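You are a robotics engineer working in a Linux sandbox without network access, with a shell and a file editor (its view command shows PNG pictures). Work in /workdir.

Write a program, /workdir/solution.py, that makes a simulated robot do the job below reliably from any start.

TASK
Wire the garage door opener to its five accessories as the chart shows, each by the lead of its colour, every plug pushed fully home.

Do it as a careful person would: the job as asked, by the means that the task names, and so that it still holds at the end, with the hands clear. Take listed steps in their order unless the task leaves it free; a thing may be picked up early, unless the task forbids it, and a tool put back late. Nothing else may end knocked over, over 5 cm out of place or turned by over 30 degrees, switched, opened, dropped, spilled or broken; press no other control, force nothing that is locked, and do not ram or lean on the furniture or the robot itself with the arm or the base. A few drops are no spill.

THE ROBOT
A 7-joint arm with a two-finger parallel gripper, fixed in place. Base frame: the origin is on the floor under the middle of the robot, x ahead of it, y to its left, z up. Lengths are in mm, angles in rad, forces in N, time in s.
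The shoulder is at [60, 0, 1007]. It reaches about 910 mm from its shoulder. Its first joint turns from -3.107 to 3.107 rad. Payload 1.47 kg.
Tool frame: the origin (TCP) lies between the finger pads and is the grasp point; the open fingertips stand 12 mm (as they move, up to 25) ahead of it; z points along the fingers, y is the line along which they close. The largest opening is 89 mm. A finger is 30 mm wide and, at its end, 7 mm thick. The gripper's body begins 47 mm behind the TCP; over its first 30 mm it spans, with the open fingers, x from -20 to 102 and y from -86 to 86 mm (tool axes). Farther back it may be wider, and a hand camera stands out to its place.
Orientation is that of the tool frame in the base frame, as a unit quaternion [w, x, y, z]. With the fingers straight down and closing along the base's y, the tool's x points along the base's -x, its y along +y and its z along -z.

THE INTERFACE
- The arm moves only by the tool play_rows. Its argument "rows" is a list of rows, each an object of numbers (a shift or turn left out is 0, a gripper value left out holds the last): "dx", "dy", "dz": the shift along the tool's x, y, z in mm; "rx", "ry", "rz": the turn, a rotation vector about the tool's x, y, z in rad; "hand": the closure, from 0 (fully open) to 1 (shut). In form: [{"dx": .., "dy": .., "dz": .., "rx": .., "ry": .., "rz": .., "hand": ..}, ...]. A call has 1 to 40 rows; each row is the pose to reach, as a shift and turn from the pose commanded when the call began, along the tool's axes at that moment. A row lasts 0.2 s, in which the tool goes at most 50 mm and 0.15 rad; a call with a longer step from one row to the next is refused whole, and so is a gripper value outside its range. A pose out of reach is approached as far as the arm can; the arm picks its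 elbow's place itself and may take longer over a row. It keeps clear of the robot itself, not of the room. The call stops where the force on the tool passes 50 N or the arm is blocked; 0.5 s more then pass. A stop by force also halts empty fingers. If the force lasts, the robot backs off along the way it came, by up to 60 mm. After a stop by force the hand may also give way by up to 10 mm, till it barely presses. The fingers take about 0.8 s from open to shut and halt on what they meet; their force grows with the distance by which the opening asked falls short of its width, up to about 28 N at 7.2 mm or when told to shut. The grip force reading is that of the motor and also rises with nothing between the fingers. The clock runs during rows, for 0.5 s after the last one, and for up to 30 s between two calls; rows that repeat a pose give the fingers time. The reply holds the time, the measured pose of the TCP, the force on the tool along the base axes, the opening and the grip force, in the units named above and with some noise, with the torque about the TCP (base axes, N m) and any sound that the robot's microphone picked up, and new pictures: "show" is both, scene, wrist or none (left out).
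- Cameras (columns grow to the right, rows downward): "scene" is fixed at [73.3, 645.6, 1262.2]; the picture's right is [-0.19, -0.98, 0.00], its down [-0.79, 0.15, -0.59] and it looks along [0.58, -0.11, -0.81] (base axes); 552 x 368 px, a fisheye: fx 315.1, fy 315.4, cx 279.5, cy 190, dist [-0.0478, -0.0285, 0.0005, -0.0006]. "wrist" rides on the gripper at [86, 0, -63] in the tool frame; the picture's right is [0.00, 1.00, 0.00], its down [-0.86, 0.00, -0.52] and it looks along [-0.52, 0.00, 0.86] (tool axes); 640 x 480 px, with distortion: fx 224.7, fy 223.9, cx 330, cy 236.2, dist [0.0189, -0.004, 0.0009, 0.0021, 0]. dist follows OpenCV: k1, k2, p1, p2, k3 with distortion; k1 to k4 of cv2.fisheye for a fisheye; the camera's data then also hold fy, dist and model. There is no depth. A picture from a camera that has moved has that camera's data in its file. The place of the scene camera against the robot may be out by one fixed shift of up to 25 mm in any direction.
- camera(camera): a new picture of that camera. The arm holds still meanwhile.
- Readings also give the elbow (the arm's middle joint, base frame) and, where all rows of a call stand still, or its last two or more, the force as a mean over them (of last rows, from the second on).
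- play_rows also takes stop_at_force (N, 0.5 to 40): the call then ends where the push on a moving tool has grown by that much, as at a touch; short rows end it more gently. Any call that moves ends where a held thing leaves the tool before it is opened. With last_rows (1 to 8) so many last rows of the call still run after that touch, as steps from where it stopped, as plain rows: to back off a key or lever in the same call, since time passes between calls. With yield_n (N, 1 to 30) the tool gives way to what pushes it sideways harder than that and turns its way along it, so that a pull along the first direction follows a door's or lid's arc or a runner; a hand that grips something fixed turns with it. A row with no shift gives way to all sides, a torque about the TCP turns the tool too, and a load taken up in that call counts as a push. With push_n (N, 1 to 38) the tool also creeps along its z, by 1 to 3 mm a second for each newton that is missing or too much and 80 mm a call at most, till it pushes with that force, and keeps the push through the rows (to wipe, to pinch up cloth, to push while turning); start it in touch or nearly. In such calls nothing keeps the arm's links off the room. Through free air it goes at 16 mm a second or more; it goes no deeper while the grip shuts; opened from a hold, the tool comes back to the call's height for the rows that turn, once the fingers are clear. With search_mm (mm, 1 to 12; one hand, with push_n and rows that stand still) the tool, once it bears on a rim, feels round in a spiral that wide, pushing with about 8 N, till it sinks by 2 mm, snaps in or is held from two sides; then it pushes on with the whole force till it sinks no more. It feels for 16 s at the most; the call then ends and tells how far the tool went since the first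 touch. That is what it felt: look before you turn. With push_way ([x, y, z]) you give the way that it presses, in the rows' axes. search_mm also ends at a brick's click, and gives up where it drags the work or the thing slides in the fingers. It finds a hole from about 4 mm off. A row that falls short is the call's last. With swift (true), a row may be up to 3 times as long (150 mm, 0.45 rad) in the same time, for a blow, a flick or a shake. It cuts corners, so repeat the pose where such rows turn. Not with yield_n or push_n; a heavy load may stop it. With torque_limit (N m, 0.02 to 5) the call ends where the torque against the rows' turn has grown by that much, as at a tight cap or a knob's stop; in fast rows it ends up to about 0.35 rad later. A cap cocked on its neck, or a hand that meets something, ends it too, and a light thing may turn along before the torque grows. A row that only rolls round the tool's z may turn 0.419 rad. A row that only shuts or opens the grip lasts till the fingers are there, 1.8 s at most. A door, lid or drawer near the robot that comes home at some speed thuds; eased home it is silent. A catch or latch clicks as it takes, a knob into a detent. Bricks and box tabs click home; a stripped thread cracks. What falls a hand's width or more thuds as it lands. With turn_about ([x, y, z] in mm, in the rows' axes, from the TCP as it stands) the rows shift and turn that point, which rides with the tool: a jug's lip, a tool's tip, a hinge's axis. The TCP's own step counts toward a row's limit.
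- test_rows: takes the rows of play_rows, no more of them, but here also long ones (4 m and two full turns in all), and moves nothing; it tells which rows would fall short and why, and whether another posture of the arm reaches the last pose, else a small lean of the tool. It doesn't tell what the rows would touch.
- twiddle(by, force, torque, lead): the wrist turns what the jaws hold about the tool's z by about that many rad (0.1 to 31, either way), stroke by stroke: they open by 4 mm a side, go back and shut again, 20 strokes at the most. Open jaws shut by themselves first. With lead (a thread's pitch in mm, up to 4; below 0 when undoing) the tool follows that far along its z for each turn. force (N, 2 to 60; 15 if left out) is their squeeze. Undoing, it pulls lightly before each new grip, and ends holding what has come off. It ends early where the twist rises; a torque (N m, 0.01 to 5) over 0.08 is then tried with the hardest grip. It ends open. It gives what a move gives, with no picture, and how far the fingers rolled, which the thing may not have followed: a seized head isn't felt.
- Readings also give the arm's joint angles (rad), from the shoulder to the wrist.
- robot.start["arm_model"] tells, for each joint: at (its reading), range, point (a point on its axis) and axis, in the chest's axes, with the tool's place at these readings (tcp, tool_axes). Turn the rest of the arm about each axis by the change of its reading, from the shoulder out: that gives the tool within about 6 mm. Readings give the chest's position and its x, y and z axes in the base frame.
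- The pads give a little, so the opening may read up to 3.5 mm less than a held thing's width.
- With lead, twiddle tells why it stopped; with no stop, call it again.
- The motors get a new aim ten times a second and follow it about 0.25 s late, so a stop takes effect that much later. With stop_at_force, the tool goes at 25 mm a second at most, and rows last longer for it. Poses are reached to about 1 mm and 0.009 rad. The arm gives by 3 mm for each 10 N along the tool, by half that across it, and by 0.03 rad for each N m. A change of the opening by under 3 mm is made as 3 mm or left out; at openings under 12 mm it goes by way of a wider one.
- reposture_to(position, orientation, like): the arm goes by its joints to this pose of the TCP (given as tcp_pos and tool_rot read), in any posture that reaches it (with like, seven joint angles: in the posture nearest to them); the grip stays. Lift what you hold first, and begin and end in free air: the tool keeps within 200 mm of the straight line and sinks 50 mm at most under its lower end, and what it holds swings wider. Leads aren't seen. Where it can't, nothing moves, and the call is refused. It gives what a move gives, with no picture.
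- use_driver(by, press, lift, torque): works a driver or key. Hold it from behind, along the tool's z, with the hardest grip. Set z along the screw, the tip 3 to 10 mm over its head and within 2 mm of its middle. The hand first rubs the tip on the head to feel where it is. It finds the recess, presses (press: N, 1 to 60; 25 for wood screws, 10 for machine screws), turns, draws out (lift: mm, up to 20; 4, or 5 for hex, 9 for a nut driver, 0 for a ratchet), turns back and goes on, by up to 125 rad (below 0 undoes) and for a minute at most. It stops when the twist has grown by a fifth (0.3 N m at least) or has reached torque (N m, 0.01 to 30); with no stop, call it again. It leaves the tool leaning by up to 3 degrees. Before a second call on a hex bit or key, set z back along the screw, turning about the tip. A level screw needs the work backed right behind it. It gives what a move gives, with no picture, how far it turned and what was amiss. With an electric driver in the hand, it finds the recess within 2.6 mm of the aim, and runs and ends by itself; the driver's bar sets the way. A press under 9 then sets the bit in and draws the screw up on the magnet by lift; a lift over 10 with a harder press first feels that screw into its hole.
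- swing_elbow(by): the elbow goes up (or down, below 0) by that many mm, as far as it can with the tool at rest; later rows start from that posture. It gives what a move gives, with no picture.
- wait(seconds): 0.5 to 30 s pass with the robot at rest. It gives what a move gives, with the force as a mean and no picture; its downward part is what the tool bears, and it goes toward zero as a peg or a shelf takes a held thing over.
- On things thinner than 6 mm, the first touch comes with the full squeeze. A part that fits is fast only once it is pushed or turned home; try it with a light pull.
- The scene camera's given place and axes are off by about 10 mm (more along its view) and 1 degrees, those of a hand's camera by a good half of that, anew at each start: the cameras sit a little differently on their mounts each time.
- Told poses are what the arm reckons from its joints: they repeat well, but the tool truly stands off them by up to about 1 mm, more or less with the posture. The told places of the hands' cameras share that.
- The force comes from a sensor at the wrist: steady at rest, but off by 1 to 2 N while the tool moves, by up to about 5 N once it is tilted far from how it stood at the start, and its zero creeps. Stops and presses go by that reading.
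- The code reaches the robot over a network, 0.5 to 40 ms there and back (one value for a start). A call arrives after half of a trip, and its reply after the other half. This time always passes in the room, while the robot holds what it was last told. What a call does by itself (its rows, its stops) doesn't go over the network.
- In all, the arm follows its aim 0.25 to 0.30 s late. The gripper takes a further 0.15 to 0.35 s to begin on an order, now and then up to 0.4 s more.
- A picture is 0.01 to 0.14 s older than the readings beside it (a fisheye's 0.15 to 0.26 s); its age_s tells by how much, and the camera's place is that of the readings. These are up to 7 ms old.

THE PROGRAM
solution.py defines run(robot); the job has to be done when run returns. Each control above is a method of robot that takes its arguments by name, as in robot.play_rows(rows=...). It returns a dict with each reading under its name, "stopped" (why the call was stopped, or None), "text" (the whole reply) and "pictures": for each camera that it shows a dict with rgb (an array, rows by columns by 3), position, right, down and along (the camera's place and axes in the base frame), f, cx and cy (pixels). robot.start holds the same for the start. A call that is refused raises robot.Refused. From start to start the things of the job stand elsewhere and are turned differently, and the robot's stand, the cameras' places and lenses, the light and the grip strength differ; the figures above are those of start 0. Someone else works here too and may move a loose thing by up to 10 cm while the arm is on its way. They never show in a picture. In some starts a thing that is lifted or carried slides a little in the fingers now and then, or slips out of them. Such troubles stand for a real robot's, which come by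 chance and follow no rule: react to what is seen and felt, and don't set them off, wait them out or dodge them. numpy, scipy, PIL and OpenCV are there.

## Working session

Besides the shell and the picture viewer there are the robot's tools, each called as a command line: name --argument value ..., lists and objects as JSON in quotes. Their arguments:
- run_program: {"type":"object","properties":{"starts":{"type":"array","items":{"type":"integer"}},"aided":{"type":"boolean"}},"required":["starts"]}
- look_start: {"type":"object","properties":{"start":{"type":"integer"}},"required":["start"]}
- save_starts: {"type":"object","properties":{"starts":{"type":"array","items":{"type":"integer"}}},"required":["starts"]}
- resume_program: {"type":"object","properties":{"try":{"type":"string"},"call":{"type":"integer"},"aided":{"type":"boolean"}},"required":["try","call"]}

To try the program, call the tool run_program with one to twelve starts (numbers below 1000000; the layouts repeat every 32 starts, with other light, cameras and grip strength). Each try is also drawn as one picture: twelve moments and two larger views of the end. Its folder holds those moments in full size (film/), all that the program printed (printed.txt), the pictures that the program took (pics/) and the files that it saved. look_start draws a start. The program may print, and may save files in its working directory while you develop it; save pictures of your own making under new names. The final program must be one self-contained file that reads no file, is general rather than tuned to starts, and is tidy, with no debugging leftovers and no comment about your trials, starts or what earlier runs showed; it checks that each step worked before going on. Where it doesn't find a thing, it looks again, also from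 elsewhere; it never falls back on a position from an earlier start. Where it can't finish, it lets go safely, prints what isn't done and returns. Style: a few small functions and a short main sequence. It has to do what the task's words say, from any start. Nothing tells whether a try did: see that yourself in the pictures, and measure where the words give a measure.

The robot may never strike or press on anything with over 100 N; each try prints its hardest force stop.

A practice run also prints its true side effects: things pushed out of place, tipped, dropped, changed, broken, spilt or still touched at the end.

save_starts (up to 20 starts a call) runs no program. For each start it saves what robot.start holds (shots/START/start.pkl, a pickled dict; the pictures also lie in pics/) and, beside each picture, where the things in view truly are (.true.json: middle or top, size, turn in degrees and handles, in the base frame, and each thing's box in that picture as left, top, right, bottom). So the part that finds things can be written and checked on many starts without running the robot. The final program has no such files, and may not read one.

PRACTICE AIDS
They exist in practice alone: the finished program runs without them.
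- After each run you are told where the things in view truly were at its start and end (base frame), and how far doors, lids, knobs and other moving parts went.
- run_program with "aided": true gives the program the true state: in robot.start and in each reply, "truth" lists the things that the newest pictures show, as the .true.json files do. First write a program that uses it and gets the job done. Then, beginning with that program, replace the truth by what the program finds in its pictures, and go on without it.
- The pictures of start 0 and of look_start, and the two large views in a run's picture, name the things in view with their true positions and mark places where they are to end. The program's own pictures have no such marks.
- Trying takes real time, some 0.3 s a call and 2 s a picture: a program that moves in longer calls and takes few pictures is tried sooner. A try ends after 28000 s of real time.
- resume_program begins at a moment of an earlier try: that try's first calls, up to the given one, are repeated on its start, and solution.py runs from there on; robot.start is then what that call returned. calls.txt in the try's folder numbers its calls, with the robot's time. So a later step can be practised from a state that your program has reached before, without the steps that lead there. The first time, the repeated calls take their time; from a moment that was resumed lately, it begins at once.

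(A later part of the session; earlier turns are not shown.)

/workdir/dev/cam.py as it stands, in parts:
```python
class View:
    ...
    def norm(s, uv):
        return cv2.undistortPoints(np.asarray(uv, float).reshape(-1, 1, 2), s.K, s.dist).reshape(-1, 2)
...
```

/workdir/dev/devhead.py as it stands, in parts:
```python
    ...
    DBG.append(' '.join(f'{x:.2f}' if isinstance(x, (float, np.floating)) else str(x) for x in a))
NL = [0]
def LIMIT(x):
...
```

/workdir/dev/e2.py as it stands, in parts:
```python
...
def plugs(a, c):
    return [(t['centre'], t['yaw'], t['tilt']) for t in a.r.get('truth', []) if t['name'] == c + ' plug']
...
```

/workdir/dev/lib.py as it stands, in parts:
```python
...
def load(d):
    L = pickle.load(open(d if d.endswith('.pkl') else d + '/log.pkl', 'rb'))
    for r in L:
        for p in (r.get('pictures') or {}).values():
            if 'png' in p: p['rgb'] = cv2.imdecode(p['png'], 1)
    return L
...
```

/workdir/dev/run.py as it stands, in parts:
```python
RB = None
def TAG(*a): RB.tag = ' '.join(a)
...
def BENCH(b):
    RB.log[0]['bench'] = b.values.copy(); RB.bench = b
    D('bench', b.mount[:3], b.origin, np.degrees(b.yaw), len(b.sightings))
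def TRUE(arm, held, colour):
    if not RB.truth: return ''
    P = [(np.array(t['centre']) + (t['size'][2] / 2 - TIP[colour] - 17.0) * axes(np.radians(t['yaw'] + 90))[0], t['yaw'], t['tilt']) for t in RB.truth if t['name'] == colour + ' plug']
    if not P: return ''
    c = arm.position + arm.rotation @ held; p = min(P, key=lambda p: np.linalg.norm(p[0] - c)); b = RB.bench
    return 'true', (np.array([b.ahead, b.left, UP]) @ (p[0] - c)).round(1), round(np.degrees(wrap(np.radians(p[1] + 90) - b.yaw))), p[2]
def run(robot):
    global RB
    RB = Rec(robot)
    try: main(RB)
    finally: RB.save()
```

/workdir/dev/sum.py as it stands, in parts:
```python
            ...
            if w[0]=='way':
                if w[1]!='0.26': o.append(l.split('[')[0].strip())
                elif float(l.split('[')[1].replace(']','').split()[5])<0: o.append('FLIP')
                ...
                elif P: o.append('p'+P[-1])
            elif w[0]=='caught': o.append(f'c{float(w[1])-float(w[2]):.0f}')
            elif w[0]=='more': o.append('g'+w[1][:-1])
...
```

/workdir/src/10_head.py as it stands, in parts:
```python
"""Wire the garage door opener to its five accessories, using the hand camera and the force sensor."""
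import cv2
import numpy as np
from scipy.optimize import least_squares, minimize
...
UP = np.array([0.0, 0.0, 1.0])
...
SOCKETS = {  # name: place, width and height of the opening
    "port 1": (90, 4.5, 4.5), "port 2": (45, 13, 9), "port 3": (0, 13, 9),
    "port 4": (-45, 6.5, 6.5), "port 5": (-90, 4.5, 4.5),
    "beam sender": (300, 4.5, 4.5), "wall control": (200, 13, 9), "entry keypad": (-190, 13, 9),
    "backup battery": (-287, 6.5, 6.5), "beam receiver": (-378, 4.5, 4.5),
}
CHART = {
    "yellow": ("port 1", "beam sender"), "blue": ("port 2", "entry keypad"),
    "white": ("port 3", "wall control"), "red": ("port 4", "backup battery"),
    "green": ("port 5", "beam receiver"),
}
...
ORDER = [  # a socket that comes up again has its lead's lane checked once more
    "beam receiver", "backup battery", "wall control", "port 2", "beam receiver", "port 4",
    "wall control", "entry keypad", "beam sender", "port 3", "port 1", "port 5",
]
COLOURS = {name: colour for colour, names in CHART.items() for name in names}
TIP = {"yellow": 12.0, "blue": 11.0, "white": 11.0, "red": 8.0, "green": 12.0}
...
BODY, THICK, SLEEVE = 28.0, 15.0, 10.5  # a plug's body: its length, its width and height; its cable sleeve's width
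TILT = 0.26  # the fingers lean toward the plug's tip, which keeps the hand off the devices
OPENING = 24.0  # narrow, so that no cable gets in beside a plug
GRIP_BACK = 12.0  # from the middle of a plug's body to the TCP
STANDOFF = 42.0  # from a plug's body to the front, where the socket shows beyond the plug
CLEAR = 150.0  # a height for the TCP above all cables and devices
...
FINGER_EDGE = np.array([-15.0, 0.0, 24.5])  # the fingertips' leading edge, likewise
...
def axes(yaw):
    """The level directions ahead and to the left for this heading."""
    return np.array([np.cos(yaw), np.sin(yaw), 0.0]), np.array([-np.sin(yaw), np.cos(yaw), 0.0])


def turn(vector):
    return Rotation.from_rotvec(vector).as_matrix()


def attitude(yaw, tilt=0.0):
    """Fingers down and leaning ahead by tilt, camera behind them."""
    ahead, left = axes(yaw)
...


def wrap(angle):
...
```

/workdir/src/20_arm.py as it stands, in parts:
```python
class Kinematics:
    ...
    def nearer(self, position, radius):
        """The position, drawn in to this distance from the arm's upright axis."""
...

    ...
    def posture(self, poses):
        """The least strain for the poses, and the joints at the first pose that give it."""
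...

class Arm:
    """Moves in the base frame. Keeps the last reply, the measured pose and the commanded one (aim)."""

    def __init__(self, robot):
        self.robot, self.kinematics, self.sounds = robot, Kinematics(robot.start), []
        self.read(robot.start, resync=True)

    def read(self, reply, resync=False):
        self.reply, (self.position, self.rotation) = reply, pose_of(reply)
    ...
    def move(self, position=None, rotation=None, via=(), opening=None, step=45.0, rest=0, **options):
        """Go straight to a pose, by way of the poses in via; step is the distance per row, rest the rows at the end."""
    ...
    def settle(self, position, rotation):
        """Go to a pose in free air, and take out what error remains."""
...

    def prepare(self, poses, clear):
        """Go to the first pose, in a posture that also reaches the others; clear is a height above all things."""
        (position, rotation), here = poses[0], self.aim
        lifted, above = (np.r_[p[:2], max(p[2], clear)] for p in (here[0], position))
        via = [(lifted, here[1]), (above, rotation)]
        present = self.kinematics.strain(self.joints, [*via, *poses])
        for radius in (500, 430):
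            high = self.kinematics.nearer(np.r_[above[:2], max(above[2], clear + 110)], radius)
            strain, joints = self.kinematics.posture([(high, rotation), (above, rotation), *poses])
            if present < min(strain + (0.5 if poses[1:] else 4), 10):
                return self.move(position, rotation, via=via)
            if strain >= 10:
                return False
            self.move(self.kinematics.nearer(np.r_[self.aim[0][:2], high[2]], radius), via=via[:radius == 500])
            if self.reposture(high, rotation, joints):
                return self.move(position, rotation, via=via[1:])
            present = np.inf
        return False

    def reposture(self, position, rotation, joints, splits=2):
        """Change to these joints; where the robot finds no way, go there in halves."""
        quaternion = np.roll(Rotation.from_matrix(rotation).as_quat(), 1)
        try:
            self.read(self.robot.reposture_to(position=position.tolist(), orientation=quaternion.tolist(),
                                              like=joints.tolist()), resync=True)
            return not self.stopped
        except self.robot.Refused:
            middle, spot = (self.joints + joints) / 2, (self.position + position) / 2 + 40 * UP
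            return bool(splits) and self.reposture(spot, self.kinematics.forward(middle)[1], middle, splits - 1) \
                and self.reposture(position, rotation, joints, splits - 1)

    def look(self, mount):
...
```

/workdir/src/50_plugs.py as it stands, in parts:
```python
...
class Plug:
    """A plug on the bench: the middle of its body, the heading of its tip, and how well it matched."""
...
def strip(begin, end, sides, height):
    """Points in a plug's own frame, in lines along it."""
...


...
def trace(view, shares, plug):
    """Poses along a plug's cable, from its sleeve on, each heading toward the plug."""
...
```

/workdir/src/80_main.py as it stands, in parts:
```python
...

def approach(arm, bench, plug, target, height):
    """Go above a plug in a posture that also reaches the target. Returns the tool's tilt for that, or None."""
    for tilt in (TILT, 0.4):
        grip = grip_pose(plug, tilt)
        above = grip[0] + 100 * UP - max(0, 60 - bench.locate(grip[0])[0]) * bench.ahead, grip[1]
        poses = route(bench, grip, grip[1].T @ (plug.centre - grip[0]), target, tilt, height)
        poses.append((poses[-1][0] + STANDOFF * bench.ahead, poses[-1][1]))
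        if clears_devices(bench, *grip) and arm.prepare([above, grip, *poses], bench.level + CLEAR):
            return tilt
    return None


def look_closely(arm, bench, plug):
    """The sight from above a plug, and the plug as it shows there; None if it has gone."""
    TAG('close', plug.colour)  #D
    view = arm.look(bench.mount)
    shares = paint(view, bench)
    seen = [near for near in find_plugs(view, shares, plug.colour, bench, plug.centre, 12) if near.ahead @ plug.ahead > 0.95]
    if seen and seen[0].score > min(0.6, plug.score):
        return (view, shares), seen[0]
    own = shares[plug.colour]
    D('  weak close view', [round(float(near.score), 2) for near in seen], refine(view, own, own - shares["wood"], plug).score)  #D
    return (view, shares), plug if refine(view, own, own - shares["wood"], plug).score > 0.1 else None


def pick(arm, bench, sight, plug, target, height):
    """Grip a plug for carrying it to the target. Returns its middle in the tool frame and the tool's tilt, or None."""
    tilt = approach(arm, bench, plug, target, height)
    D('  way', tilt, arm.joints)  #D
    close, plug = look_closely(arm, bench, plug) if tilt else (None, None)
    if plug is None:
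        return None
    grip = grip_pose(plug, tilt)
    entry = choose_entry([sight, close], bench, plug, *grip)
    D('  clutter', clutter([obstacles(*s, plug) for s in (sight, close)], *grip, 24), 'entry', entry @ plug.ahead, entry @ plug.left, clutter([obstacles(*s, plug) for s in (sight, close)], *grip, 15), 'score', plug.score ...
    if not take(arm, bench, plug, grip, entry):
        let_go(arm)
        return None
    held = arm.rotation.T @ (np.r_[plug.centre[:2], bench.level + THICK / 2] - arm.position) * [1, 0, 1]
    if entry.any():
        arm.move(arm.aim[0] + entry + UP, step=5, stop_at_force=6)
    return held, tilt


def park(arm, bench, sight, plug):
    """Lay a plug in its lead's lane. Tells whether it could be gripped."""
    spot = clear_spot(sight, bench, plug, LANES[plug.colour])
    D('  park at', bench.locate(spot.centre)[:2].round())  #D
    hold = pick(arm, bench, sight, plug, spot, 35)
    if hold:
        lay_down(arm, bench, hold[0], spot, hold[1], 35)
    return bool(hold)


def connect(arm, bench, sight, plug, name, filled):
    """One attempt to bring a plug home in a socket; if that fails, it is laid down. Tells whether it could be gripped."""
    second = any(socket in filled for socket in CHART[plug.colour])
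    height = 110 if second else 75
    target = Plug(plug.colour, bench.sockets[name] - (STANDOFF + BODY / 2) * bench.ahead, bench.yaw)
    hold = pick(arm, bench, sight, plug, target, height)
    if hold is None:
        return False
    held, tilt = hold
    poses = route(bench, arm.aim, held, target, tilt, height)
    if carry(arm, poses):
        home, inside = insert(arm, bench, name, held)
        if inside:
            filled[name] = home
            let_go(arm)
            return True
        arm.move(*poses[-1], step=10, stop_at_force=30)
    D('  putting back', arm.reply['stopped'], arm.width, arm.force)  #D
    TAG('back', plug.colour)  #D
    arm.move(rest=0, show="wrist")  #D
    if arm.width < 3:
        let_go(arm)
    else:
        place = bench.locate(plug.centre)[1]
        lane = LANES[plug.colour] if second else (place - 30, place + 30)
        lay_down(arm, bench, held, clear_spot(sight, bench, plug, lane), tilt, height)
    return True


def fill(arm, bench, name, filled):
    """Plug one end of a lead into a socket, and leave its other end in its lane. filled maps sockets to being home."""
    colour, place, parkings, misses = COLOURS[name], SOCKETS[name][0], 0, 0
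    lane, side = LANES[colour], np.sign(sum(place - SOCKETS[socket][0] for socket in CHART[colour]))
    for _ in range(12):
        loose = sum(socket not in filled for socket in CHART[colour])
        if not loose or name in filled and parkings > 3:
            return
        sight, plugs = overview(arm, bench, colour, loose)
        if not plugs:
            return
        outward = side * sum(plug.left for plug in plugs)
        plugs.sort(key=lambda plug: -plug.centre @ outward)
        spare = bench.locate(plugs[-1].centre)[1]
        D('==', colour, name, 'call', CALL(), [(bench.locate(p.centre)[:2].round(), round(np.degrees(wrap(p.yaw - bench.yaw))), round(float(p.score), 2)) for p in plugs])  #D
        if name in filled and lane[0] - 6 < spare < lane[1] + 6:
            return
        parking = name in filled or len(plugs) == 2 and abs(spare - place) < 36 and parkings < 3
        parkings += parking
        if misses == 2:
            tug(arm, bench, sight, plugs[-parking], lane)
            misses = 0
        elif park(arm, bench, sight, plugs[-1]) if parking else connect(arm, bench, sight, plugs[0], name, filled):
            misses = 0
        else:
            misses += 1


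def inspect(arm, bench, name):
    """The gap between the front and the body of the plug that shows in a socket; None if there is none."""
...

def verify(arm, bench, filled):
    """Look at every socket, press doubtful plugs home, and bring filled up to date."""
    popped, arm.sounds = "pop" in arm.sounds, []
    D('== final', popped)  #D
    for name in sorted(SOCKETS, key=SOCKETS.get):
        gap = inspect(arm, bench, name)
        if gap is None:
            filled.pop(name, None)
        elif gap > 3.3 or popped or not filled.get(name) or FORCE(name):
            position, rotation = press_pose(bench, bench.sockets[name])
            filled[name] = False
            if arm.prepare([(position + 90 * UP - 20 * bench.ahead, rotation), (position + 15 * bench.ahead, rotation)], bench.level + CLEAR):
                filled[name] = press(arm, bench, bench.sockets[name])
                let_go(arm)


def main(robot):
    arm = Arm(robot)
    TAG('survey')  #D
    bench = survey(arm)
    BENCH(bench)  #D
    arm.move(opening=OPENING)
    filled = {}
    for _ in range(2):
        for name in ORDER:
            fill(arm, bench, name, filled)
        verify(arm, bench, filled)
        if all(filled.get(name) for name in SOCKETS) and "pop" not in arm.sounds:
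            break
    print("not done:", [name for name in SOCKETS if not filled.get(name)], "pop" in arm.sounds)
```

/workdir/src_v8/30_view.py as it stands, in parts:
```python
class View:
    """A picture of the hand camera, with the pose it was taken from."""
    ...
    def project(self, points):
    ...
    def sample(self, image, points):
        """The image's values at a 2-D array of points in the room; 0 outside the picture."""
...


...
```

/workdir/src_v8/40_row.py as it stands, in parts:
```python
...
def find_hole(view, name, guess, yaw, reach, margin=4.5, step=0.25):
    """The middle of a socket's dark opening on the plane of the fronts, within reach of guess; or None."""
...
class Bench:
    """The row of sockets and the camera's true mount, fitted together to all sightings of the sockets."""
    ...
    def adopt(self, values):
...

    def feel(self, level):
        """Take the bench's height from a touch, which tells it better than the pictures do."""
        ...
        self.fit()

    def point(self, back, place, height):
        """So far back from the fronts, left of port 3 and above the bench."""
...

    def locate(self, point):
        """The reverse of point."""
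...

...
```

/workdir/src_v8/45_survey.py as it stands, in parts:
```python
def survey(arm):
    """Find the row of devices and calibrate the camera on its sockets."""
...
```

```bash
cd /workdir && cat > dev/t5.py <<'E'
import pickle,numpy as np,cv2
np.set_printoptions(precision=2, suppress=True, linewidth=220)
D=pickle.load(open('prof2.pkl','rb')); z=np.arange(-30,26,0.25); ys=np.arange(-7,7.1,0.5)
def edges(cam,dx,dz,th):
    C=np.array([(14,7.5),(-14,7.5),(14,-7.5),(-14,-7.5)]); th=np.radians(th)
    x=dx+C[:,0]*np.cos(th)+C[:,1]*np.sin(th); zz=dz-C[:,0]*np.sin(th)+C[:,1]*np.cos(th)
    e=cam[1]+(zz-cam[1])*(-cam[0])/(x-cam[0]); return e.max(),e.min()
def m_first(d,th,eps):
    l=np.log(cv2.GaussianBlur(d['im'],(0,0),1.0)+eps); s=np.linalg.norm(l[8:]-l[:-8],axis=-1); g=np.zeros(len(z)); g[4:-4]=np.median(s,1)
    return g
def est(d,mode):
    im=cv2.GaussianBlur(d['im'],(0,0),1.0)
    if mode=='hue':
        o=d['own'].mean(1); return z[(o>0.75)].min() if (o>0.75).any() else 0
    if mode=='hue.6':
        o=d['own'].mean(1); return z[(o>0.6)].min() if (o>0.6).any() else 0
    if mode.startswith('bright'):
        # first row, going down from the rear face, where the least bright side differs from the face
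        ref=np.median(im[(z>-4)&(z<-1)].reshape(-1,3),0)
        l=np.log(im+8)-np.log(ref+8); side=np.r_[0:8,21:29]
        e=np.minimum(np.median(l[:,0:7].mean(-1),1),np.median(l[:,22:29].mean(-1),1)); k=(z<-3)&(e>float(mode[6:]))
        return z[k].max() if k.any() else -30
    if mode=='grad':
        s=(im[:-8]-im[8:]).mean(-1); g=np.zeros(len(z)); g[4:-4]=np.median(s,1); k=(z>-22)&(z<-2); return z[k][g[k].argmax()]
    if mode=='chroma':
        c=d['c']; w={'yellow':(0.5,0.5,-1),'blue':(-1,0,1),'red':(1,-1,0),'green':(-1,1,0),'white':(-1,0,1)}[c]
        h=(np.log(im+4)@np.array(w)); s=h[8:]-h[:-8]; g=np.zeros(len(z)); g[4:-4]=np.median(s,1); k=(z>-22)&(z<-2); return z[k][g[k].argmax()]
T=np.array([d['true'] for d in D]); C=np.array([d['c'] for d in D])
b0=np.array([edges(d['cam'],0,0,0)[1] for d in D]); b1=np.array([edges(d['cam'],*d['true'])[1] for d in D])
for mode in ('hue','hue.6','bright0.4','bright0.7','grad','chroma'):
    E=np.array([est(d,mode) for d in D]); print(mode)
    for c in ('yellow','blue','white','red','green'):
        k=(C==c)&(abs(T[:,2])<4)&(abs(T[:,0])<4); q=(C==c)&(T[:,2]>9)
        print('  ',c,'err',np.array([(E-b1)[k].mean(),(E-b1)[k].std()]),'level',np.array([(E-b0)[k].min(),(E-b0)[k].max()]), *(['down err',np.array([(E-b1)[q].mean(),(E-b1)[q].std()]),np.array([(E-b0)[q].min(),(E-b0)[q].max()])] if q.any() else []))
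k=abs(T[:,0])<4; A=np.c_[(b1-b0)[k],np.ones(k.sum())]
for j in range(3): w=np.linalg.lstsq(A,T[k,j],rcond=None)[0]; print(w,(A@w-T[k,j]).std())
E
python3 dev/t5.py
```

```text
hue
   yellow err [1.61 0.47] level [-8.7   2.82]
   blue err [3.28 0.58] level [1.93 4.89]
   white err [17.4   5.83] level [-2.67 25.72] down err [16.34  9.92] [ 8.48 28.46]
   red err [2.12 0.61] level [-0.35  4.87]
   green err [3.35 0.74] level [1.25 4.92] down err [0.94 0.93] [ 4.51 14.14]
hue.6
   yellow err [1.29 0.46] level [-9.45  2.32]
   blue err [2.88 0.56] level [1.43 4.39]
   white err [15.89  5.89] level [-2.92 25.22] down err [15.9   9.81] [ 8.23 28.03]
   red err [1.78 0.61] level [-0.85  4.62]
   green err [2.9  0.73] level [0.75 4.42] down err [0.53 0.96] [ 4.05 13.64]
bright0.4
   yellow err [1.69 0.45] level [-8.45  2.57]
   blue err [1.96 0.55] level [0.43 3.64]
   white err [1.27 0.62] level [-2.12  1.95] down err [0.96 0.59] [6.95 9.48]
   red err [1.98 0.5 ] level [-0.85  4.62]
   green err [1.79 0.9 ] level [-1.58  3.3 ] down err [0.18 1.2 ] [ 3.8  12.89]
bright0.7
   yellow err [1.28 0.44] level [-8.95  2.32]
   blue err [1.64 0.55] level [0.15 3.14]
   white err [0.67 0.78] level [-2.87  1.69] down err [0.65 0.62] [6.7  9.23]
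   red err [1.59 0.79] level [-2.22  4.37]
   green err [1.54 0.88] level [-1.83  3.05] down err [-1.05  1.81] [ 2.43 11.89]
grad
   yellow err [1.15 2.96] level [-0.78  7.05]
   blue err [0.96 0.47] level [-0.32  2.39]
   white err [0.48 1.2 ] level [-5.17  1.45] down err [0.4 0.4] [6.2  9.48]
   red err [0.84 0.92] level [-3.45  4.  ]
   green err [0.9  0.84] level [-2.33  2.3 ] down err [-1.88  2.43] [-0.07  6.87]
chroma
   yellow err [1.86 1.76] level [-0.08  3.32]
   blue err [2.29 0.6 ] level [0.73 3.83]
   white err [12.77  4.71] level [-3.67 15.45] down err [1.52 1.83] [7.73 9.03]
   red err [1.85 0.62] level [-0.6   4.62]
   green err [2.27 0.77] level [0.21 3.76] down err [0.92 0.66] [ 4.55 13.64]
[0.04 0.36] 1.0421017525612648
[ 0.49 -0.4 ] 0.5295397387973162
[1.75 0.88] 2.3816288348208854
```

```bash
cd /workdir && cp -r src src_v10 && python3 - <<'E'
import re
def sub(f,a,b,n=1):
    s=open(f).read(); assert s.count(a)>=1,(f,a); open(f,'w').write(s.replace(a,b) if n==0 else s.replace(a,b,n))
f='src/20_arm.py'
s=open(f).read(); i=s.index('    def prepare('); j=s.index('    def reposture(')
s=s[:i]+'''    def prepare(self, poses, clear):
        """Go to the first pose, in a posture that also reaches the others; clear is a height above all things."""
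        position, rotation = poses[0]
        above = raised(poses[0], clear)
        present = self.kinematics.strain(self.joints, [raised(self.aim, clear), above, *poses])
        for radius in (500, 430):
            high = self.kinematics.nearer(raised(above, clear + 110)[0], radius)
            strain, joints = self.kinematics.posture([(high, rotation), above, *poses])
            if present < min(strain + (0.5 if poses[1:] else 4), 10):
                return self.move(position, rotation, via=[raised(self.aim, clear), above])
            if strain >= 10:
                return False
            self.move(self.kinematics.nearer(np.r_[self.aim[0][:2], high[2]], radius), via=[raised(self.aim, clear)])
            if self.reposture(high, rotation, joints):
                return self.move(position, rotation, via=[above])
            present = np.inf
        return False

'''+s[j:]
s=s.replace('''class Arm:''','''def raised(pose, height):
    return np.r_[pose[0][:2], max(pose[0][2], height)], pose[1]


class Arm:''')
open(f,'w').write(s)
E
cat > src/60_grasp.py <<'E'


def hand_corners(opening):
    """The corners of the fingertips and of the gripper's body, in the tool frame."""
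    return (np.array([(x, side * (opening / 2 + 7), 24.5) for x in (-15, 15) for side in (-1, 1)]),
            np.array([(x, side * (opening / 2 + 45), -47) for x in (-20, 102) for side in (-1, 1)]))


def finger_drop(rotation):
    """How far the fingertips stand below the TCP."""
    return -(hand_corners(OPENING)[0] @ rotation[2]).min()


class Grip:
    """The fingers at both sides of a thing on the bench, their tips just off it, the TCP this far behind its middle.

    Fingers that come down with a skew turn the thing in line with them as they shut.
    """

    def __init__(self, bench, thing, tilt, skew=0.0, behind=GRIP_BACK):
        self.bench, self.tilt, self.skew = bench, tilt, skew
        self.rotation, self.opening = attitude(thing.yaw + skew, tilt), OPENING + 35 * abs(np.sin(skew))
        spot = thing.centre - behind * axes(thing.yaw + skew)[0]
        self.position = np.r_[spot[:2], bench.level + finger_drop(self.rotation) + 1]
        self.pose = self.position, self.rotation

    def clears_devices(self, shift=0):
        fingers, body = (self.bench.locate(self.position + shift + corners @ self.rotation.T)[:, 0]
                         for corners in hand_corners(self.opening))
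        return fingers.min() > 12 and body.min() > 6

    def clutter(self, sights, depth, shift=0):
        """The area of cable in the fingers' way, down to a depth below the TCP. A spot counts if all sights show cable."""
        half = self.opening / 2
        down, across, sides = np.arange(-30, depth + 1, 3.0), np.arange(-17, 18, 2.0), np.arange(-half - 9, half + 10, 2.0)
        local = np.stack(np.meshgrid(across, sides, down, indexing="ij"), -1).reshape(1, -1, 3)
        points, under = self.position + shift + local @ self.rotation.T, abs(local[..., 1]) > half - 2
        taken = [view.sample(others, points) + under * view.sample(own, points) for view, others, own in sights]
        return (np.min(taken, 0) > 0.5).reshape(-1, len(down)).any(1).sum() * 4.0


def obstacles(view, shares, plug):
    """Where a picture shows cables other than the plug's own, and where it shows its own cable."""
    box = np.array([(x, y, z) for x in (-BODY, BODY) for y in (-10, 10) for z in (-8, 9)])
    outside = np.ones_like(view.grey)
    cv2.fillConvexPoly(outside, cv2.convexHull(view.project(plug.points(box)).round().astype(np.int32)), 0)
    masks = {colour: shares[colour] * (outside if colour in ("white", plug.colour) else 1) for colour in CHART}
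    own = masks.pop(plug.colour)
    return view, sum(masks.values()), own


def choose_entry(sights, plug, grip):
    """The shift from the grip to the nearest place where the fingers can come down beside other cables."""
    sights = [obstacles(*sight, plug) for sight in sights]
    shifts = [x * plug.ahead + y * plug.left for x in range(-80, 61, 10) for y in (0, -25, 25, -40, 40, -55, 55)]

    def cost(shift):
        return (max(grip.clutter(sights, 15, shift) - 12, 0) + 0.3 * np.linalg.norm(shift)
                + 15 * (abs(shift @ plug.left) > 1) + 10 * shift.any())
    return min((shift for shift in shifts if not shift.any() or grip.clears_devices(shift)), key=cost)


def clear_spot(sight, bench, plug, lane):
    """Where to lay a plug down: in the lane, near by and away from cables."""
    view, others, own = obstacles(*sight, plug)
    spots = [Plug(plug.colour, bench.point(back, place, THICK / 2), bench.yaw)
             for back in range(90, 151, 10) for place in np.linspace(lane[0] + 5, lane[1] - 5, 9)]

    def cost(spot):
        footprint = spot.points(strip(-44, 32, np.arange(-26, 27, 2.0), -2))
        return 4 * view.sample(others + 0.5 * own, footprint).sum() + 0.5 * np.linalg.norm(spot.centre - plug.centre)
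    return min(spots, key=cost)


def touch_down(arm, position):
    """Come down at a grip's position till the fingertips touch; returns the height of what they touched."""
    axis = arm.aim[1][:, 2]
    if arm.move(position + 8 * UP, via=[(position - 65 * axis, arm.aim[1])], step=10, stop_at_force=6):
        arm.move(position - 6 * UP, step=1.5, stop_at_force=3)
    touched = arm.position[2] - finger_drop(arm.rotation)
    arm.settle(np.r_[position[:2], arm.position[2] + 1], arm.aim[1])
    return touched


def take(arm, bench, plug, grip, entry):
    """Shut the fingers on a plug, pushing cables aside on the way from the entry. Tells whether they hold it."""
    position, rotation = grip.pose
    arm.move(position + entry - 90 * rotation[:, 2], rotation, opening=grip.opening)
    if abs(entry @ plug.left) > 1:
        over = position + (THICK + 1) * UP
        arm.move(over + entry, via=[(position + entry - 65 * rotation[:, 2], rotation)], step=10, stop_at_force=6)
        arm.move(position, via=[(over, rotation)], step=5, stop_at_force=5)
    else:
        touched = touch_down(arm, position + entry)
        D('  touched', touched, touched - bench.level)  #D
        if touched - bench.level > 8:
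            return False
        if entry.any():
            arm.move(np.r_[position[:2], arm.aim[0][2]], step=5, stop_at_force=6)
        elif not grip.skew and touched - bench.level < (-0.5 if bench.felt else 3):
            bench.feel(touched)
    TAG('grip', plug.colour)  #D
    arm.move(opening=0, rest=1)
    SHOW(arm)  #D
    D('  width', arm.width, arm.reply['gripper_force'])  #D
    if arm.width > THICK + 1.2:  # a cable lies beside the plug: grip above it
        arm.move(opening=grip.opening + 4, rest=1)
        arm.move(np.r_[arm.aim[0][:2], position[2] + 5.5], rest=1)
        arm.move(opening=0, rest=1)
        D('  width', arm.width, arm.reply['gripper_force'])  #D
    return abs(arm.width - THICK) < 1.2


def let_go(arm, bench):
    """Open and rise clear. A cable that catches on a finger is given slack, so that it can slip off."""
    arm.move(opening=max(OPENING, arm.width + 6), rest=1)
    for limit in (5, 5, 10, 20, 40):
        away = arm.aim[0] - 60 * arm.aim[1][:, 2], arm.aim[1]
        if arm.move(*raised(away, bench.level + 200), via=[away], step=20, stop_at_force=limit):
            break
        D('  snag', bench.locate(arm.position), arm.force, str(arm.reply['stopped'])[:50])  #D
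        TAG('snag'); SHOW(arm)  #D
        if np.linalg.norm(arm.force) > 1.5:
            arm.move(arm.position + 35 * arm.force / np.linalg.norm(arm.force), step=10, stop_at_force=5)


def route(bench, start, held, target, tilt, height):
    """Poses that carry a held plug up to a height, across and down to the target."""
    rotation = attitude(target.yaw, tilt)
    end = target.centre - rotation @ held
    top = bench.level + height - (rotation @ held)[2]
    lifted = np.r_[start[0][:2], top] - max(0, 75 - bench.locate(start[0])[0]) * bench.ahead
    return [(lifted, start[1]), (np.r_[end[:2], top], rotation), (end, rotation)]


def carry(arm, poses):
    """Tells whether the plug got there, unhindered and still in the fingers."""
    *via, end = poses
    return arm.move(*end, via=via, step=15, stop_at_force=8) and abs(arm.width - THICK) < 2


def lay_down(arm, bench, held, spot, tilt, height):
    """Carry the held plug over a spot, lower it till it bears on something, and let go."""
    above = Plug(spot.colour, spot.centre + 12 * UP, spot.yaw)
    carry(arm, route(bench, arm.aim, held, above, tilt, height))
    if arm.width > 3:
        floor = bench.level + finger_drop(arm.rotation) + 1
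        arm.move(np.r_[arm.aim[0][:2], floor], step=3, stop_at_force=3)
    D('  laid', bench.locate(arm.position + arm.rotation @ held), arm.width, arm.reply['stopped'])  #D
    let_go(arm, bench)


def tug(arm, bench, sight, plug, lane):
    """Draw a plug that is hard to grip into the open by its cable, which also turns it toward the devices."""
    sights, options = [obstacles(*sight, plug)], []
    for index, spot in list(enumerate(trace(*sight, plug)))[2:]:
        for skew in (0, -0.5, 0.5, np.pi, np.pi - 0.5, np.pi + 0.5):
            grip = Grip(bench, spot, 0.0, skew, behind=0)
            if grip.clears_devices():
                awkward = 4 * abs(index - 6) + 30 * abs(np.sin(skew)) + 20 * abs(wrap(spot.yaw + skew - bench.yaw))
                options.append((grip.clutter(sights, 24) + awkward, grip))
    for _, grip in sorted(options, key=lambda option: option[0])[:24:3]:
        position, rotation = grip.pose
        back, place, height = bench.locate(position)
        back, place = np.clip(back, 110, 170), place + np.clip(np.clip(place, *lane) - place, -70, 70)
        poses = [(position + 20 * UP, rotation), (bench.point(back, place, height + 20), attitude(bench.yaw)),
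                 (bench.point(back + 55, place, height + 6), attitude(bench.yaw))]
        if arm.prepare([(position + 100 * UP, rotation), grip.pose, *poses], bench.level + CLEAR):
            arm.move(opening=grip.opening)
            touched = touch_down(arm, position)
            TAG('tug', plug.colour)  #D
            arm.move(opening=0, rest=1)
            SHOW(arm)  #D
            D('  tug', bench.locate(position)[:2].round(), 'cost', _, 'touch', touched - bench.level, 'w', arm.width)  #D
            if 1 < arm.width < 7:
                arm.move(*poses[-1], via=poses[:-1], step=8, stop_at_force=5)
                D('  tugged', arm.stopped)  #D
            let_go(arm, bench)
            return
    D('  no tug', len(options))  #D
E
cat > src/70_insert.py <<'E'


class Mating:
    """Pushes a plug into a socket by feel; held is the middle of the plug's body in the tool frame."""

    def __init__(self, arm, bench, socket, held, gap):
        self.arm, self.socket, self.held = arm, socket, held
        self.frame, self.rotation = np.array([bench.ahead, bench.left, UP]), arm.aim[1]
        self.tare, self.mark = arm.force, len(arm.sounds)
        arm.settle(socket - (gap + BODY / 2) * bench.ahead - self.rotation @ held, self.rotation)
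        self.lag = arm.aim[0] - arm.position

    @property
    def gap(self):
        """From the plug's body to the front, as long as the plug doesn't slide in the fingers."""
        return (self.socket - self.arm.position - self.arm.rotation @ self.held) @ self.frame[0] - BODY / 2

    @property
    def push(self):
        """The force on the plug: ahead, to the left and up."""
        return self.frame @ (self.tare - self.arm.force)

    @property
    def snapped(self):
        return self.arm.sounds[self.mark:][-1:] == ["snap"]

    def shift(self, ahead, left=0.0, up=0.0):
        self.arm.move(self.arm.aim[0] + [ahead, left, up] @ self.frame, step=1.5, rest=2)

    def advance(self, force, gap):
        """Go in till the plug snaps home or this force or gap is reached. Side loads would jam it, so they go first."""
        prof, waited = [], False  #D
        for step in range(30):
            ahead, *aside = self.push
            if self.snapped or ahead > force or self.gap < gap:
                break
            waited = ahead > 8 and np.linalg.norm(aside) > 2.5 and not waited
            self.shift(0 if waited else 5 if ahead < 2 else 2.5, *np.clip(aside, -5, 5) * -0.3)
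            prof.append(f'{self.gap:.1f}:{self.push[0]:.0f},{self.push[1]:.0f},{self.push[2]:.0f}')  #D
        D('  push', ' '.join(prof), 'SNAP' if self.snapped else 'no snap')  #D

    def ease(self):
        self.arm.move(self.arm.position + self.lag, self.rotation, step=3, rest=2)

    def search(self):
        """Feel for the hole from its rim, then set the tool straight again about the plug's front."""
        self.ease()
        self.arm.move(rest=2, push_n=10, search_mm=6, push_way=(self.rotation.T @ self.frame[0]).tolist())
        self.arm.aim = self.arm.position, self.arm.rotation
        front = self.held + self.rotation.T @ self.frame[0] * BODY / 2
        self.arm.move(self.arm.position + (self.arm.rotation - self.rotation) @ front, self.rotation, rest=2)
        D('  searched', self.gap, self.push, self.frame @ (self.arm.position + self.arm.rotation @ self.held - self.socket))  #D

    def caught(self):
        """Whether the tip is in the hole: it then resists a shift to either side."""
        self.ease()
        self.shift(0, 2.5)
        left = self.push[1]
        self.shift(0, -5)
        right = self.push[1]
        self.shift(0, 2.5)
        D('  caught', left, right)  #D
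        return left - right > 2.2

    def finish(self):
        """Close what gap the snap has left, and take the load off the plug."""
        if self.snapped:
            self.shift(1.5)
            D('  more', self.gap, self.push)  #D
        self.ease()
        D('  eased', self.gap, self.push)  #D
        return self.snapped


def press_pose(bench, socket):
    """The pose that has the fingertips' leading edge a little behind a plug that sits loosely in this socket."""
    rotation = attitude(bench.yaw, TILT)
    return socket - (BODY + 15) * bench.ahead - 2 * UP - rotation @ FINGER_EDGE, rotation


def press(arm, bench, socket):
    """Push a plug that sits in its socket home from behind, with the fingers round its sleeve. Returns its state."""
    position, rotation = press_pose(bench, socket)
    held = FINGER_EDGE + rotation.T @ (BODY / 2 * bench.ahead + 2 * UP)
    if not any(arm.move(position, rotation, opening=OPENING, step=10, stop_at_force=6) for _ in range(2)):
        D('  press blocked')  #D
        return LOOSE
    arm.move(opening=SLEEVE, rest=2)
    TAG('press'); SHOW(arm)  #D
    mating = Mating(arm, bench, socket, held, 15)
    mating.advance(39, -3)
    D('  pressed', mating.gap)  #D
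    firm, gap = mating.push[0] > 20, mating.gap
    return HOME if mating.finish() or firm and gap < 0.3 else LOOSE


def rear_rise(view, bench, centre):
    """How much higher than expected the lower rear edge of a held plug shows against the bright bench."""
    rises, sides = np.arange(14, -12, -0.25), np.linspace(3.5, 6, 6)
    edge = centre - BODY / 2 * bench.ahead - THICK / 2 * UP
    left, right = (np.median(view.sample(view.grey, edge + rises[:, None, None] * UP + side * sides[:, None] * bench.left), 1)
                   for side in (1, -1))
    light = np.minimum(left, right)
    bright = (light > np.median(light[:14]) + 0.35) & (rises < 12)
    return rises[bright.argmax()] - 1.4 if bright.any() else 0.0


def level_plug(arm, bench, view, held):
    """Tilt the tool if the held plug points down. Returns its middle in the tool frame, or None if it sits too far back."""
    centre = arm.aim[0] + arm.aim[1] @ held
    rise = rear_rise(view, bench, centre)
    D('  rise', rise)  #D
    if rise > 2.5:
        pitch = min(0.042 * rise, 0.4)
        held, rotation = held + arm.aim[1].T @ UP * pitch * BODY / 2, arm.aim[1] @ turn([0, -pitch, 0])
        arm.move(centre - rotation @ held, rotation, step=10, rest=2, stop_at_force=8)
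        D('  levelled', np.degrees(pitch), arm.stopped)  #D
        TAG('level'); SHOW(arm)  #D
    return None if rise < -4.5 or arm.stopped else held


def insert(arm, bench, name, held):
    """Push the plug that is held before a socket into it. Returns its state there, or None if it didn't go in."""
    socket, tip = bench.sockets[name], TIP[COLOURS[name]]
    colour = COLOURS[name]; TAG('standoff', colour, name)  #D
    view = arm.look(bench.mount)
    hole = find_hole(view, name, socket, bench.yaw, 3)
    D('  hole', None if hole is None else bench.locate(hole) - bench.locate(socket), 'w', arm.width, 'F', arm.force, TRUE(arm, held, colour))  #D
    if hole is not None:
        socket = socket + (hole - socket) @ bench.left * bench.left
    held = level_plug(arm, bench, view, held)
    if held is None:
        return None
    mating = Mating(arm, bench, socket, held, tip + 3)
    mating.advance(11, tip - 3)
    if not mating.snapped and mating.gap > tip - 3:
        mating.search()
        if not mating.snapped and mating.gap > tip - 2 and not mating.caught():
            return None
    mating.advance(LIMIT(36), -3)
    if mating.finish():
        return HOME
    if not mating.caught():
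        return None
    arm.move(opening=OPENING, rest=1)
    return press(arm, bench, socket)
E
python3 - <<'E'
def sub(f,a,b):
    s=open(f).read(); assert s.count(a)==1,(f,a,s.count(a)); open(f,'w').write(s.replace(a,b))
sub('/workdir/src/70_insert.py','''        prof, waited = [], False  #D
        for step in range(30):''','''        waited = False
        prof = []  #D
        for _ in range(30):''')
sub('/workdir/src/10_head.py','COLOURS = {','HOME, LOOSE = "home", "not pushed home"  # the states of a plug in a socket\nCOLOURS = {')
f='/workdir/src/80_main.py'
s=open(f).read()
i=s.index('def approach('); j=s.index('def look_closely(')
s=s[:i]+'''def approach(arm, bench, plug, target, height):
    """Go above a plug in a posture that also reaches the target. Returns the grip that allows it, or None."""
    toward = np.copysign(1, wrap(bench.yaw - plug.yaw))
    for skew, tilt in itertools.product(SKEWS((0, 0.3, 0.6, -0.3)), (TILT, 0.4)):
        grip = Grip(bench, plug, tilt, skew * toward)
        above = grip.position + 100 * UP - max(0, 60 - bench.locate(grip.position)[0]) * bench.ahead, grip.rotation
        poses = route(bench, grip.pose, grip.rotation.T @ (plug.centre - grip.position), target, tilt, height)
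        poses.append((poses[-1][0] + STANDOFF * bench.ahead, poses[-1][1]))
        if grip.clears_devices() and arm.prepare([above, grip.pose, *poses], bench.level + CLEAR):
            return grip
    return None


'''+s[j:]
i=s.index('def pick('); j=s.index('def park(')
s=s[:i]+'''def pick(arm, bench, sight, plug, target, height):
    """Grip a plug for carrying it to the target. Returns its middle in the tool frame and the tool's tilt, or None."""
    grip = approach(arm, bench, plug, target, height)
    D('  way', grip and grip.tilt, grip and round(float(grip.skew), 1), arm.joints)  #D
    close, plug = look_closely(arm, bench, plug) if grip else (None, None)
    if plug is None:
        return None
    grip = Grip(bench, plug, grip.tilt, grip.skew)
    entry = choose_entry([sight, close], plug, grip)
    D('  clutter', grip.clutter([obstacles(*s, plug) for s in (sight, close)], 24), 'entry', entry @ plug.ahead, entry @ plug.left, grip.clutter([obstacles(*s, plug) for s in (sight, close)], 15, entry), 'score', plug.score)  #D
    if not take(arm, bench, plug, grip, entry):
        let_go(arm, bench)
        return None
    held = arm.rotation.T @ (np.r_[plug.centre[:2], bench.level + THICK / 2] - arm.position) * [1, 0, 1]
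    if entry.any():
        arm.move(arm.aim[0] + entry + UP, step=5, stop_at_force=6)
    return held, grip.tilt


'''+s[j:]
s=s.replace('''        home, inside = insert(arm, bench, name, held)
        if inside:
            filled[name] = home
            let_go(arm)
            return True
''','''        state = insert(arm, bench, name, held)
        if state:
            filled[name] = state
            let_go(arm, bench)
            return True
''').replace('''    arm.move(rest=0, show="wrist")  #D
    if arm.width < 3:
        let_go(arm)''','''    SHOW(arm)  #D
    if arm.width < 3:
        let_go(arm, bench)''').replace('filled maps sockets to being home','filled maps sockets to their states')
s=s.replace('''        parkings += parking
        if misses == 2:
            tug(arm, bench, sight, plugs[-parking], lane)
            misses = 0
        elif park(arm, bench, sight, plugs[-1]) if parking else connect(arm, bench, sight, plugs[0], name, filled):''','''        plug = plugs[-1 if parking else 0]
        parkings += parking
        if misses == 2:
            tug(arm, bench, sight, plug, lane)
            misses = 0
        elif park(arm, bench, sight, plug) if parking else connect(arm, bench, sight, plug, name, filled):''')
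i=s.index('def verify(')
s=s[:i]+'''def verify(arm, bench, filled):
    """Look at every socket, press doubtful plugs home, and bring filled up to date."""
    popped, arm.sounds = "pop" in arm.sounds, []
    D('== final', popped)  #D
    for name in sorted(SOCKETS, key=SOCKETS.get):
        gap = inspect(arm, bench, name)
        if gap is None:
            filled.pop(name, None)
        elif gap > 3.3 or popped or filled.get(name) != HOME:
            position, rotation = press_pose(bench, bench.sockets[name])
            poses = [(position + 90 * UP - 20 * bench.ahead, rotation), (position + 15 * bench.ahead, rotation)]
            filled[name] = LOOSE
            if arm.prepare(poses, bench.level + CLEAR):
                arm.move(opening=OPENING)
                filled[name] = press(arm, bench, bench.sockets[name])
                let_go(arm, bench)


def wire(arm, bench, filled):
    """Go through all sockets and check them, till all plugs are home."""
    for _ in range(3):
        for name in ORDER:
            fill(arm, bench, name, filled)
        verify(arm, bench, filled)
        if all(filled.get(name) == HOME for name in SOCKETS) and "pop" not in arm.sounds:
            return


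def main(robot):
    arm, filled = Arm(robot), {}
    TAG('survey')  #D
    bench = survey(arm)
    if bench is None:
        print("Not done: the opener and its accessories were not found.")
        return
    BENCH(bench)  #D
    arm.move(opening=OPENING)
    try:
        wire(arm, bench, filled)
    except robot.Refused as refusal:
        print("The robot refused a move:", refusal)
        let_go(arm, bench)
    missing = [f"{name} ({filled.get(name, 'empty')})" for name in SOCKETS if filled.get(name) != HOME]
    print("Not done: " + ", ".join(missing) if missing else "All ten plugs are home.")
'''
open(f,'w').write(s)
sub('/workdir/src/10_head.py','import cv2\n','import itertools\n\nimport cv2\n')
f='/workdir/dev/devhead.py'
s=open(f).read()
i=s.index('NL = [0]'); j=s.index('RB = None')
s=s[:i]+'''NL = [0, 0]
def LIMIT(x):
    NL[0] += 1; return 13 if 'press' in FORCED and NL[0] % 3 == 0 else x
def SKEWS(x):
    NL[1] += 1; return ((0.6, -0.3, 0.3, -0.6)[NL[1] // 3 % 4],) + x if 'skew' in FORCED and NL[1] % 3 == 2 else x
def SHOW(arm): RB.camera(camera='wrist')
'''+s[j:]
open(f,'w').write(s)
s=open('/workdir/dev/run.py').read()
if 'FORCED' not in s: open('/workdir/dev/run.py','w').write("FORCED = ('press', 'skew')\n"+s)
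f='/workdir/dev/sum.py'
sub(f,"if w[1]!='0.26': o.append(l.split('[')[0].strip())","if w[1]!='0.26' or float(w[2]): o.append(l.split('[')[0].strip())")
sub(f,"            elif w[0]=='caught'","            elif w[0]=='rise':\n                if abs(float(w[1]))>2: o.append(l.strip())\n            elif w[0]=='caught'")
E
cat > dev/t6.py <<'E'
exec(open('/workdir/dev/lib.py').read())
H=pickle.load(open('hand.pkl','rb')); R=[]
for h in H:
    B=Bench(h['values'][6:9],h['values'][9]); B.adopt(h['values']); v=View(h['r'],B.mount); c=h['colour']
    tilt=np.arcsin(v.tool[:,2]@B.ahead); p=Plug(c,B.point(0,0,7.5),B.yaw)
    centre=v.tcp-(Grip(B,p,tilt).position-p.centre)
    t=h['t']; th=np.radians(90-t['tilt']); ax=B.ahead*np.cos(th)-UP*np.sin(th)
    tc=np.array(t['centre'])+(t['size'][2]/2-TIP[c]-14-2.6)*ax
    R.append((rear_rise(v,B,centre),(tc-centre)@B.ahead,(tc-centre)@UP,90-t['tilt']))
R=np.array(R); k=abs(R[:,3])<4; print('level',k.sum(),np.percentile(R[k,0],[0,1,5,50,95,99,100]))
print(R[k&(abs(R[:,0])>2.2)])
q=R[:,3]>4; print([(int(a),round(float(np.degrees(0.042*b)))) for a,b in sorted(zip(R[q,3],R[q,0]))])
E
python3 dev/t6.py; bash dev/mk.sh dev/run.py
```

```text
level 197 [-6.15 -2.66 -1.45  0.35  2.1   3.2   5.6 ]
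[[  2.35   0.62   0.33   0.  ]
 [  2.85   0.77   0.86   3.  ]
 [  2.6    0.27   0.87   3.  ]
 [ -2.9   -2.3   -0.94   0.  ]
 [  5.6    5.06   0.5    2.  ]
 [ -2.4   -0.8   -1.36   0.  ]
 [  3.1    1.97   0.34   0.  ]
 [ -2.65   0.04   0.13   0.  ]
 [ -6.15  -0.6   -9.24   1.  ]
 [  5.6  -15.02   0.37   3.  ]]
[(5, 6), (6, 0), (6, 1), (7, 5), (7, 6), (7, 7), (7, 7), (7, 8), (7, 9), (8, 3), (8, 6), (10, 7), (10, 7), (10, 11), (10, 12), (11, 13), (12, 7), (12, 7), (12, 10), (12, 12), (12, 13), (13, 7), (13, 9), (13, 10), (13, 10), (13, 11), (14, 11), (15, 12), (15, 12), (15, 13), (15, 13), (15, 14), (15, 18), (16, 13), (16, 16), (17, 9), (17, 13), (18, 18), (20, 19), (21, 19), (22, 17), (23, 24)]
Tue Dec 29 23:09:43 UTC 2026Traceback (most recent call last):
  File "<stdin>", line 121, in <module>
ValueError: substring not found
```

```bash
cd /workdir && cat dev/devhead.py; echo ------; cat dev/run.py; echo ------; grep -n "def \|itertools" src/80_main.py src/10_head.py; grep -n "way\|rise" dev/sum.py
```

```text
import pickle, time
np.set_printoptions(precision=2, suppress=True, linewidth=220)
class Rec:
    """Development wrapper: logs all replies."""
    def __init__(s, robot):
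        s.r = robot; s.start = robot.start; s.Refused = robot.Refused; s.log = [dict(robot.start)]; s.tag = ''; s.n = 0; s.truth = robot.start.get('truth')
    def __getattr__(s, name):
        def call(**kw):
            try: r = getattr(s.r, name)(**kw)
            except s.Refused as e:
                D('REFUSED', name, e); raise
            s.n += 1
            d = dict(r); d['tag'] = s.tag; d['call'] = s.n; d['name'] = name
            if d.get('pictures'): s.truth = d.get('truth')
            s.log.append(d)
            odd = {k: v for k, v in r.items() if k not in ('stopped', 'text', 't', 'tcp_pos', 'tool_rot', 'contact_force', 'mean force', 'ft_torque', 'gripper_width', 'gripper_force', 'joint angles', 'elbow', "joints allow a turn about the tool's z of", 'chest position', 'chest axes', 'truth', 'pictures', 'stops so far') and not str(v).startswith('the force on the tool changed by')}
            if odd: D('  note', s.n, odd)
            return r
        return call
    def save(s):
        for d in s.log:
            for p in (d.get('pictures') or {}).values():
                p2 = dict(p); p2['png'] = cv2.imencode('.png', p2.pop('rgb'))[1]; d['pictures'] = dict(d['pictures']); d['pictures'][[k for k, v in d['pictures'].items() if v is p][0]] = p2
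        pickle.dump(s.log, open('log.pkl', 'wb')); open('dbg.txt', 'w').write('\n'.join(DBG))
DBG = []
def D(*a):
    DBG.append(' '.join(f'{x:.2f}' if isinstance(x, (float, np.floating)) else str(x) for x in a))
NL = [0]
def LIMIT(x):
    NL[0] += 1; return 13 if NL[0] % 3 == 0 else x
def FORCE(name): return name in ('port 4', 'wall control')
------
RB = None
def TAG(*a): RB.tag = ' '.join(a)
def CALL(): return RB.n
def BENCH(b):
    RB.log[0]['bench'] = b.values.copy(); RB.bench = b
    D('bench', b.mount[:3], b.origin, np.degrees(b.yaw), len(b.sightings))
def TRUE(arm, held, colour):
    if not RB.truth: return ''
    P = [(np.array(t['centre']) + (t['size'][2] / 2 - TIP[colour] - 17.0) * axes(np.radians(t['yaw'] + 90))[0], t['yaw'], t['tilt']) for t in RB.truth if t['name'] == colour + ' plug']
    if not P: return ''
    c = arm.position + arm.rotation @ held; p = min(P, key=lambda p: np.linalg.norm(p[0] - c)); b = RB.bench
    return 'true', (np.array([b.ahead, b.left, UP]) @ (p[0] - c)).round(1), round(np.degrees(wrap(np.radians(p[1] + 90) - b.yaw))), p[2]
def run(robot):
    global RB
    RB = Rec(robot)
    try: main(RB)
    finally: RB.save()
------
src/80_main.py:3:def look_down(arm, bench, back, place):
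src/80_main.py:11:def overview(arm, bench, colour, count):
src/80_main.py:24:def approach(arm, bench, plug, target, height):
src/80_main.py:27:    for skew, tilt in itertools.product(SKEWS((0, 0.3, 0.6, -0.3)), (TILT, 0.4)):
src/80_main.py:37:def look_closely(arm, bench, plug):
src/80_main.py:50:def pick(arm, bench, sight, plug, target, height):
src/80_main.py:69:def park(arm, bench, sight, plug):
src/80_main.py:79:def connect(arm, bench, sight, plug, name, filled):
src/80_main.py:108:def fill(arm, bench, name, filled):
src/80_main.py:137:def inspect(arm, bench, name):
src/80_main.py:150:def verify(arm, bench, filled):
src/80_main.py:168:def wire(arm, bench, filled):
src/80_main.py:178:def main(robot):
src/10_head.py:2:import itertools
src/10_head.py:49:def pose_of(reply):
src/10_head.py:53:def axes(yaw):
src/10_head.py:58:def turn(vector):
src/10_head.py:62:def attitude(yaw, tilt=0.0):
src/10_head.py:68:def wrap(angle):
11:            if w[0]=='way':
```

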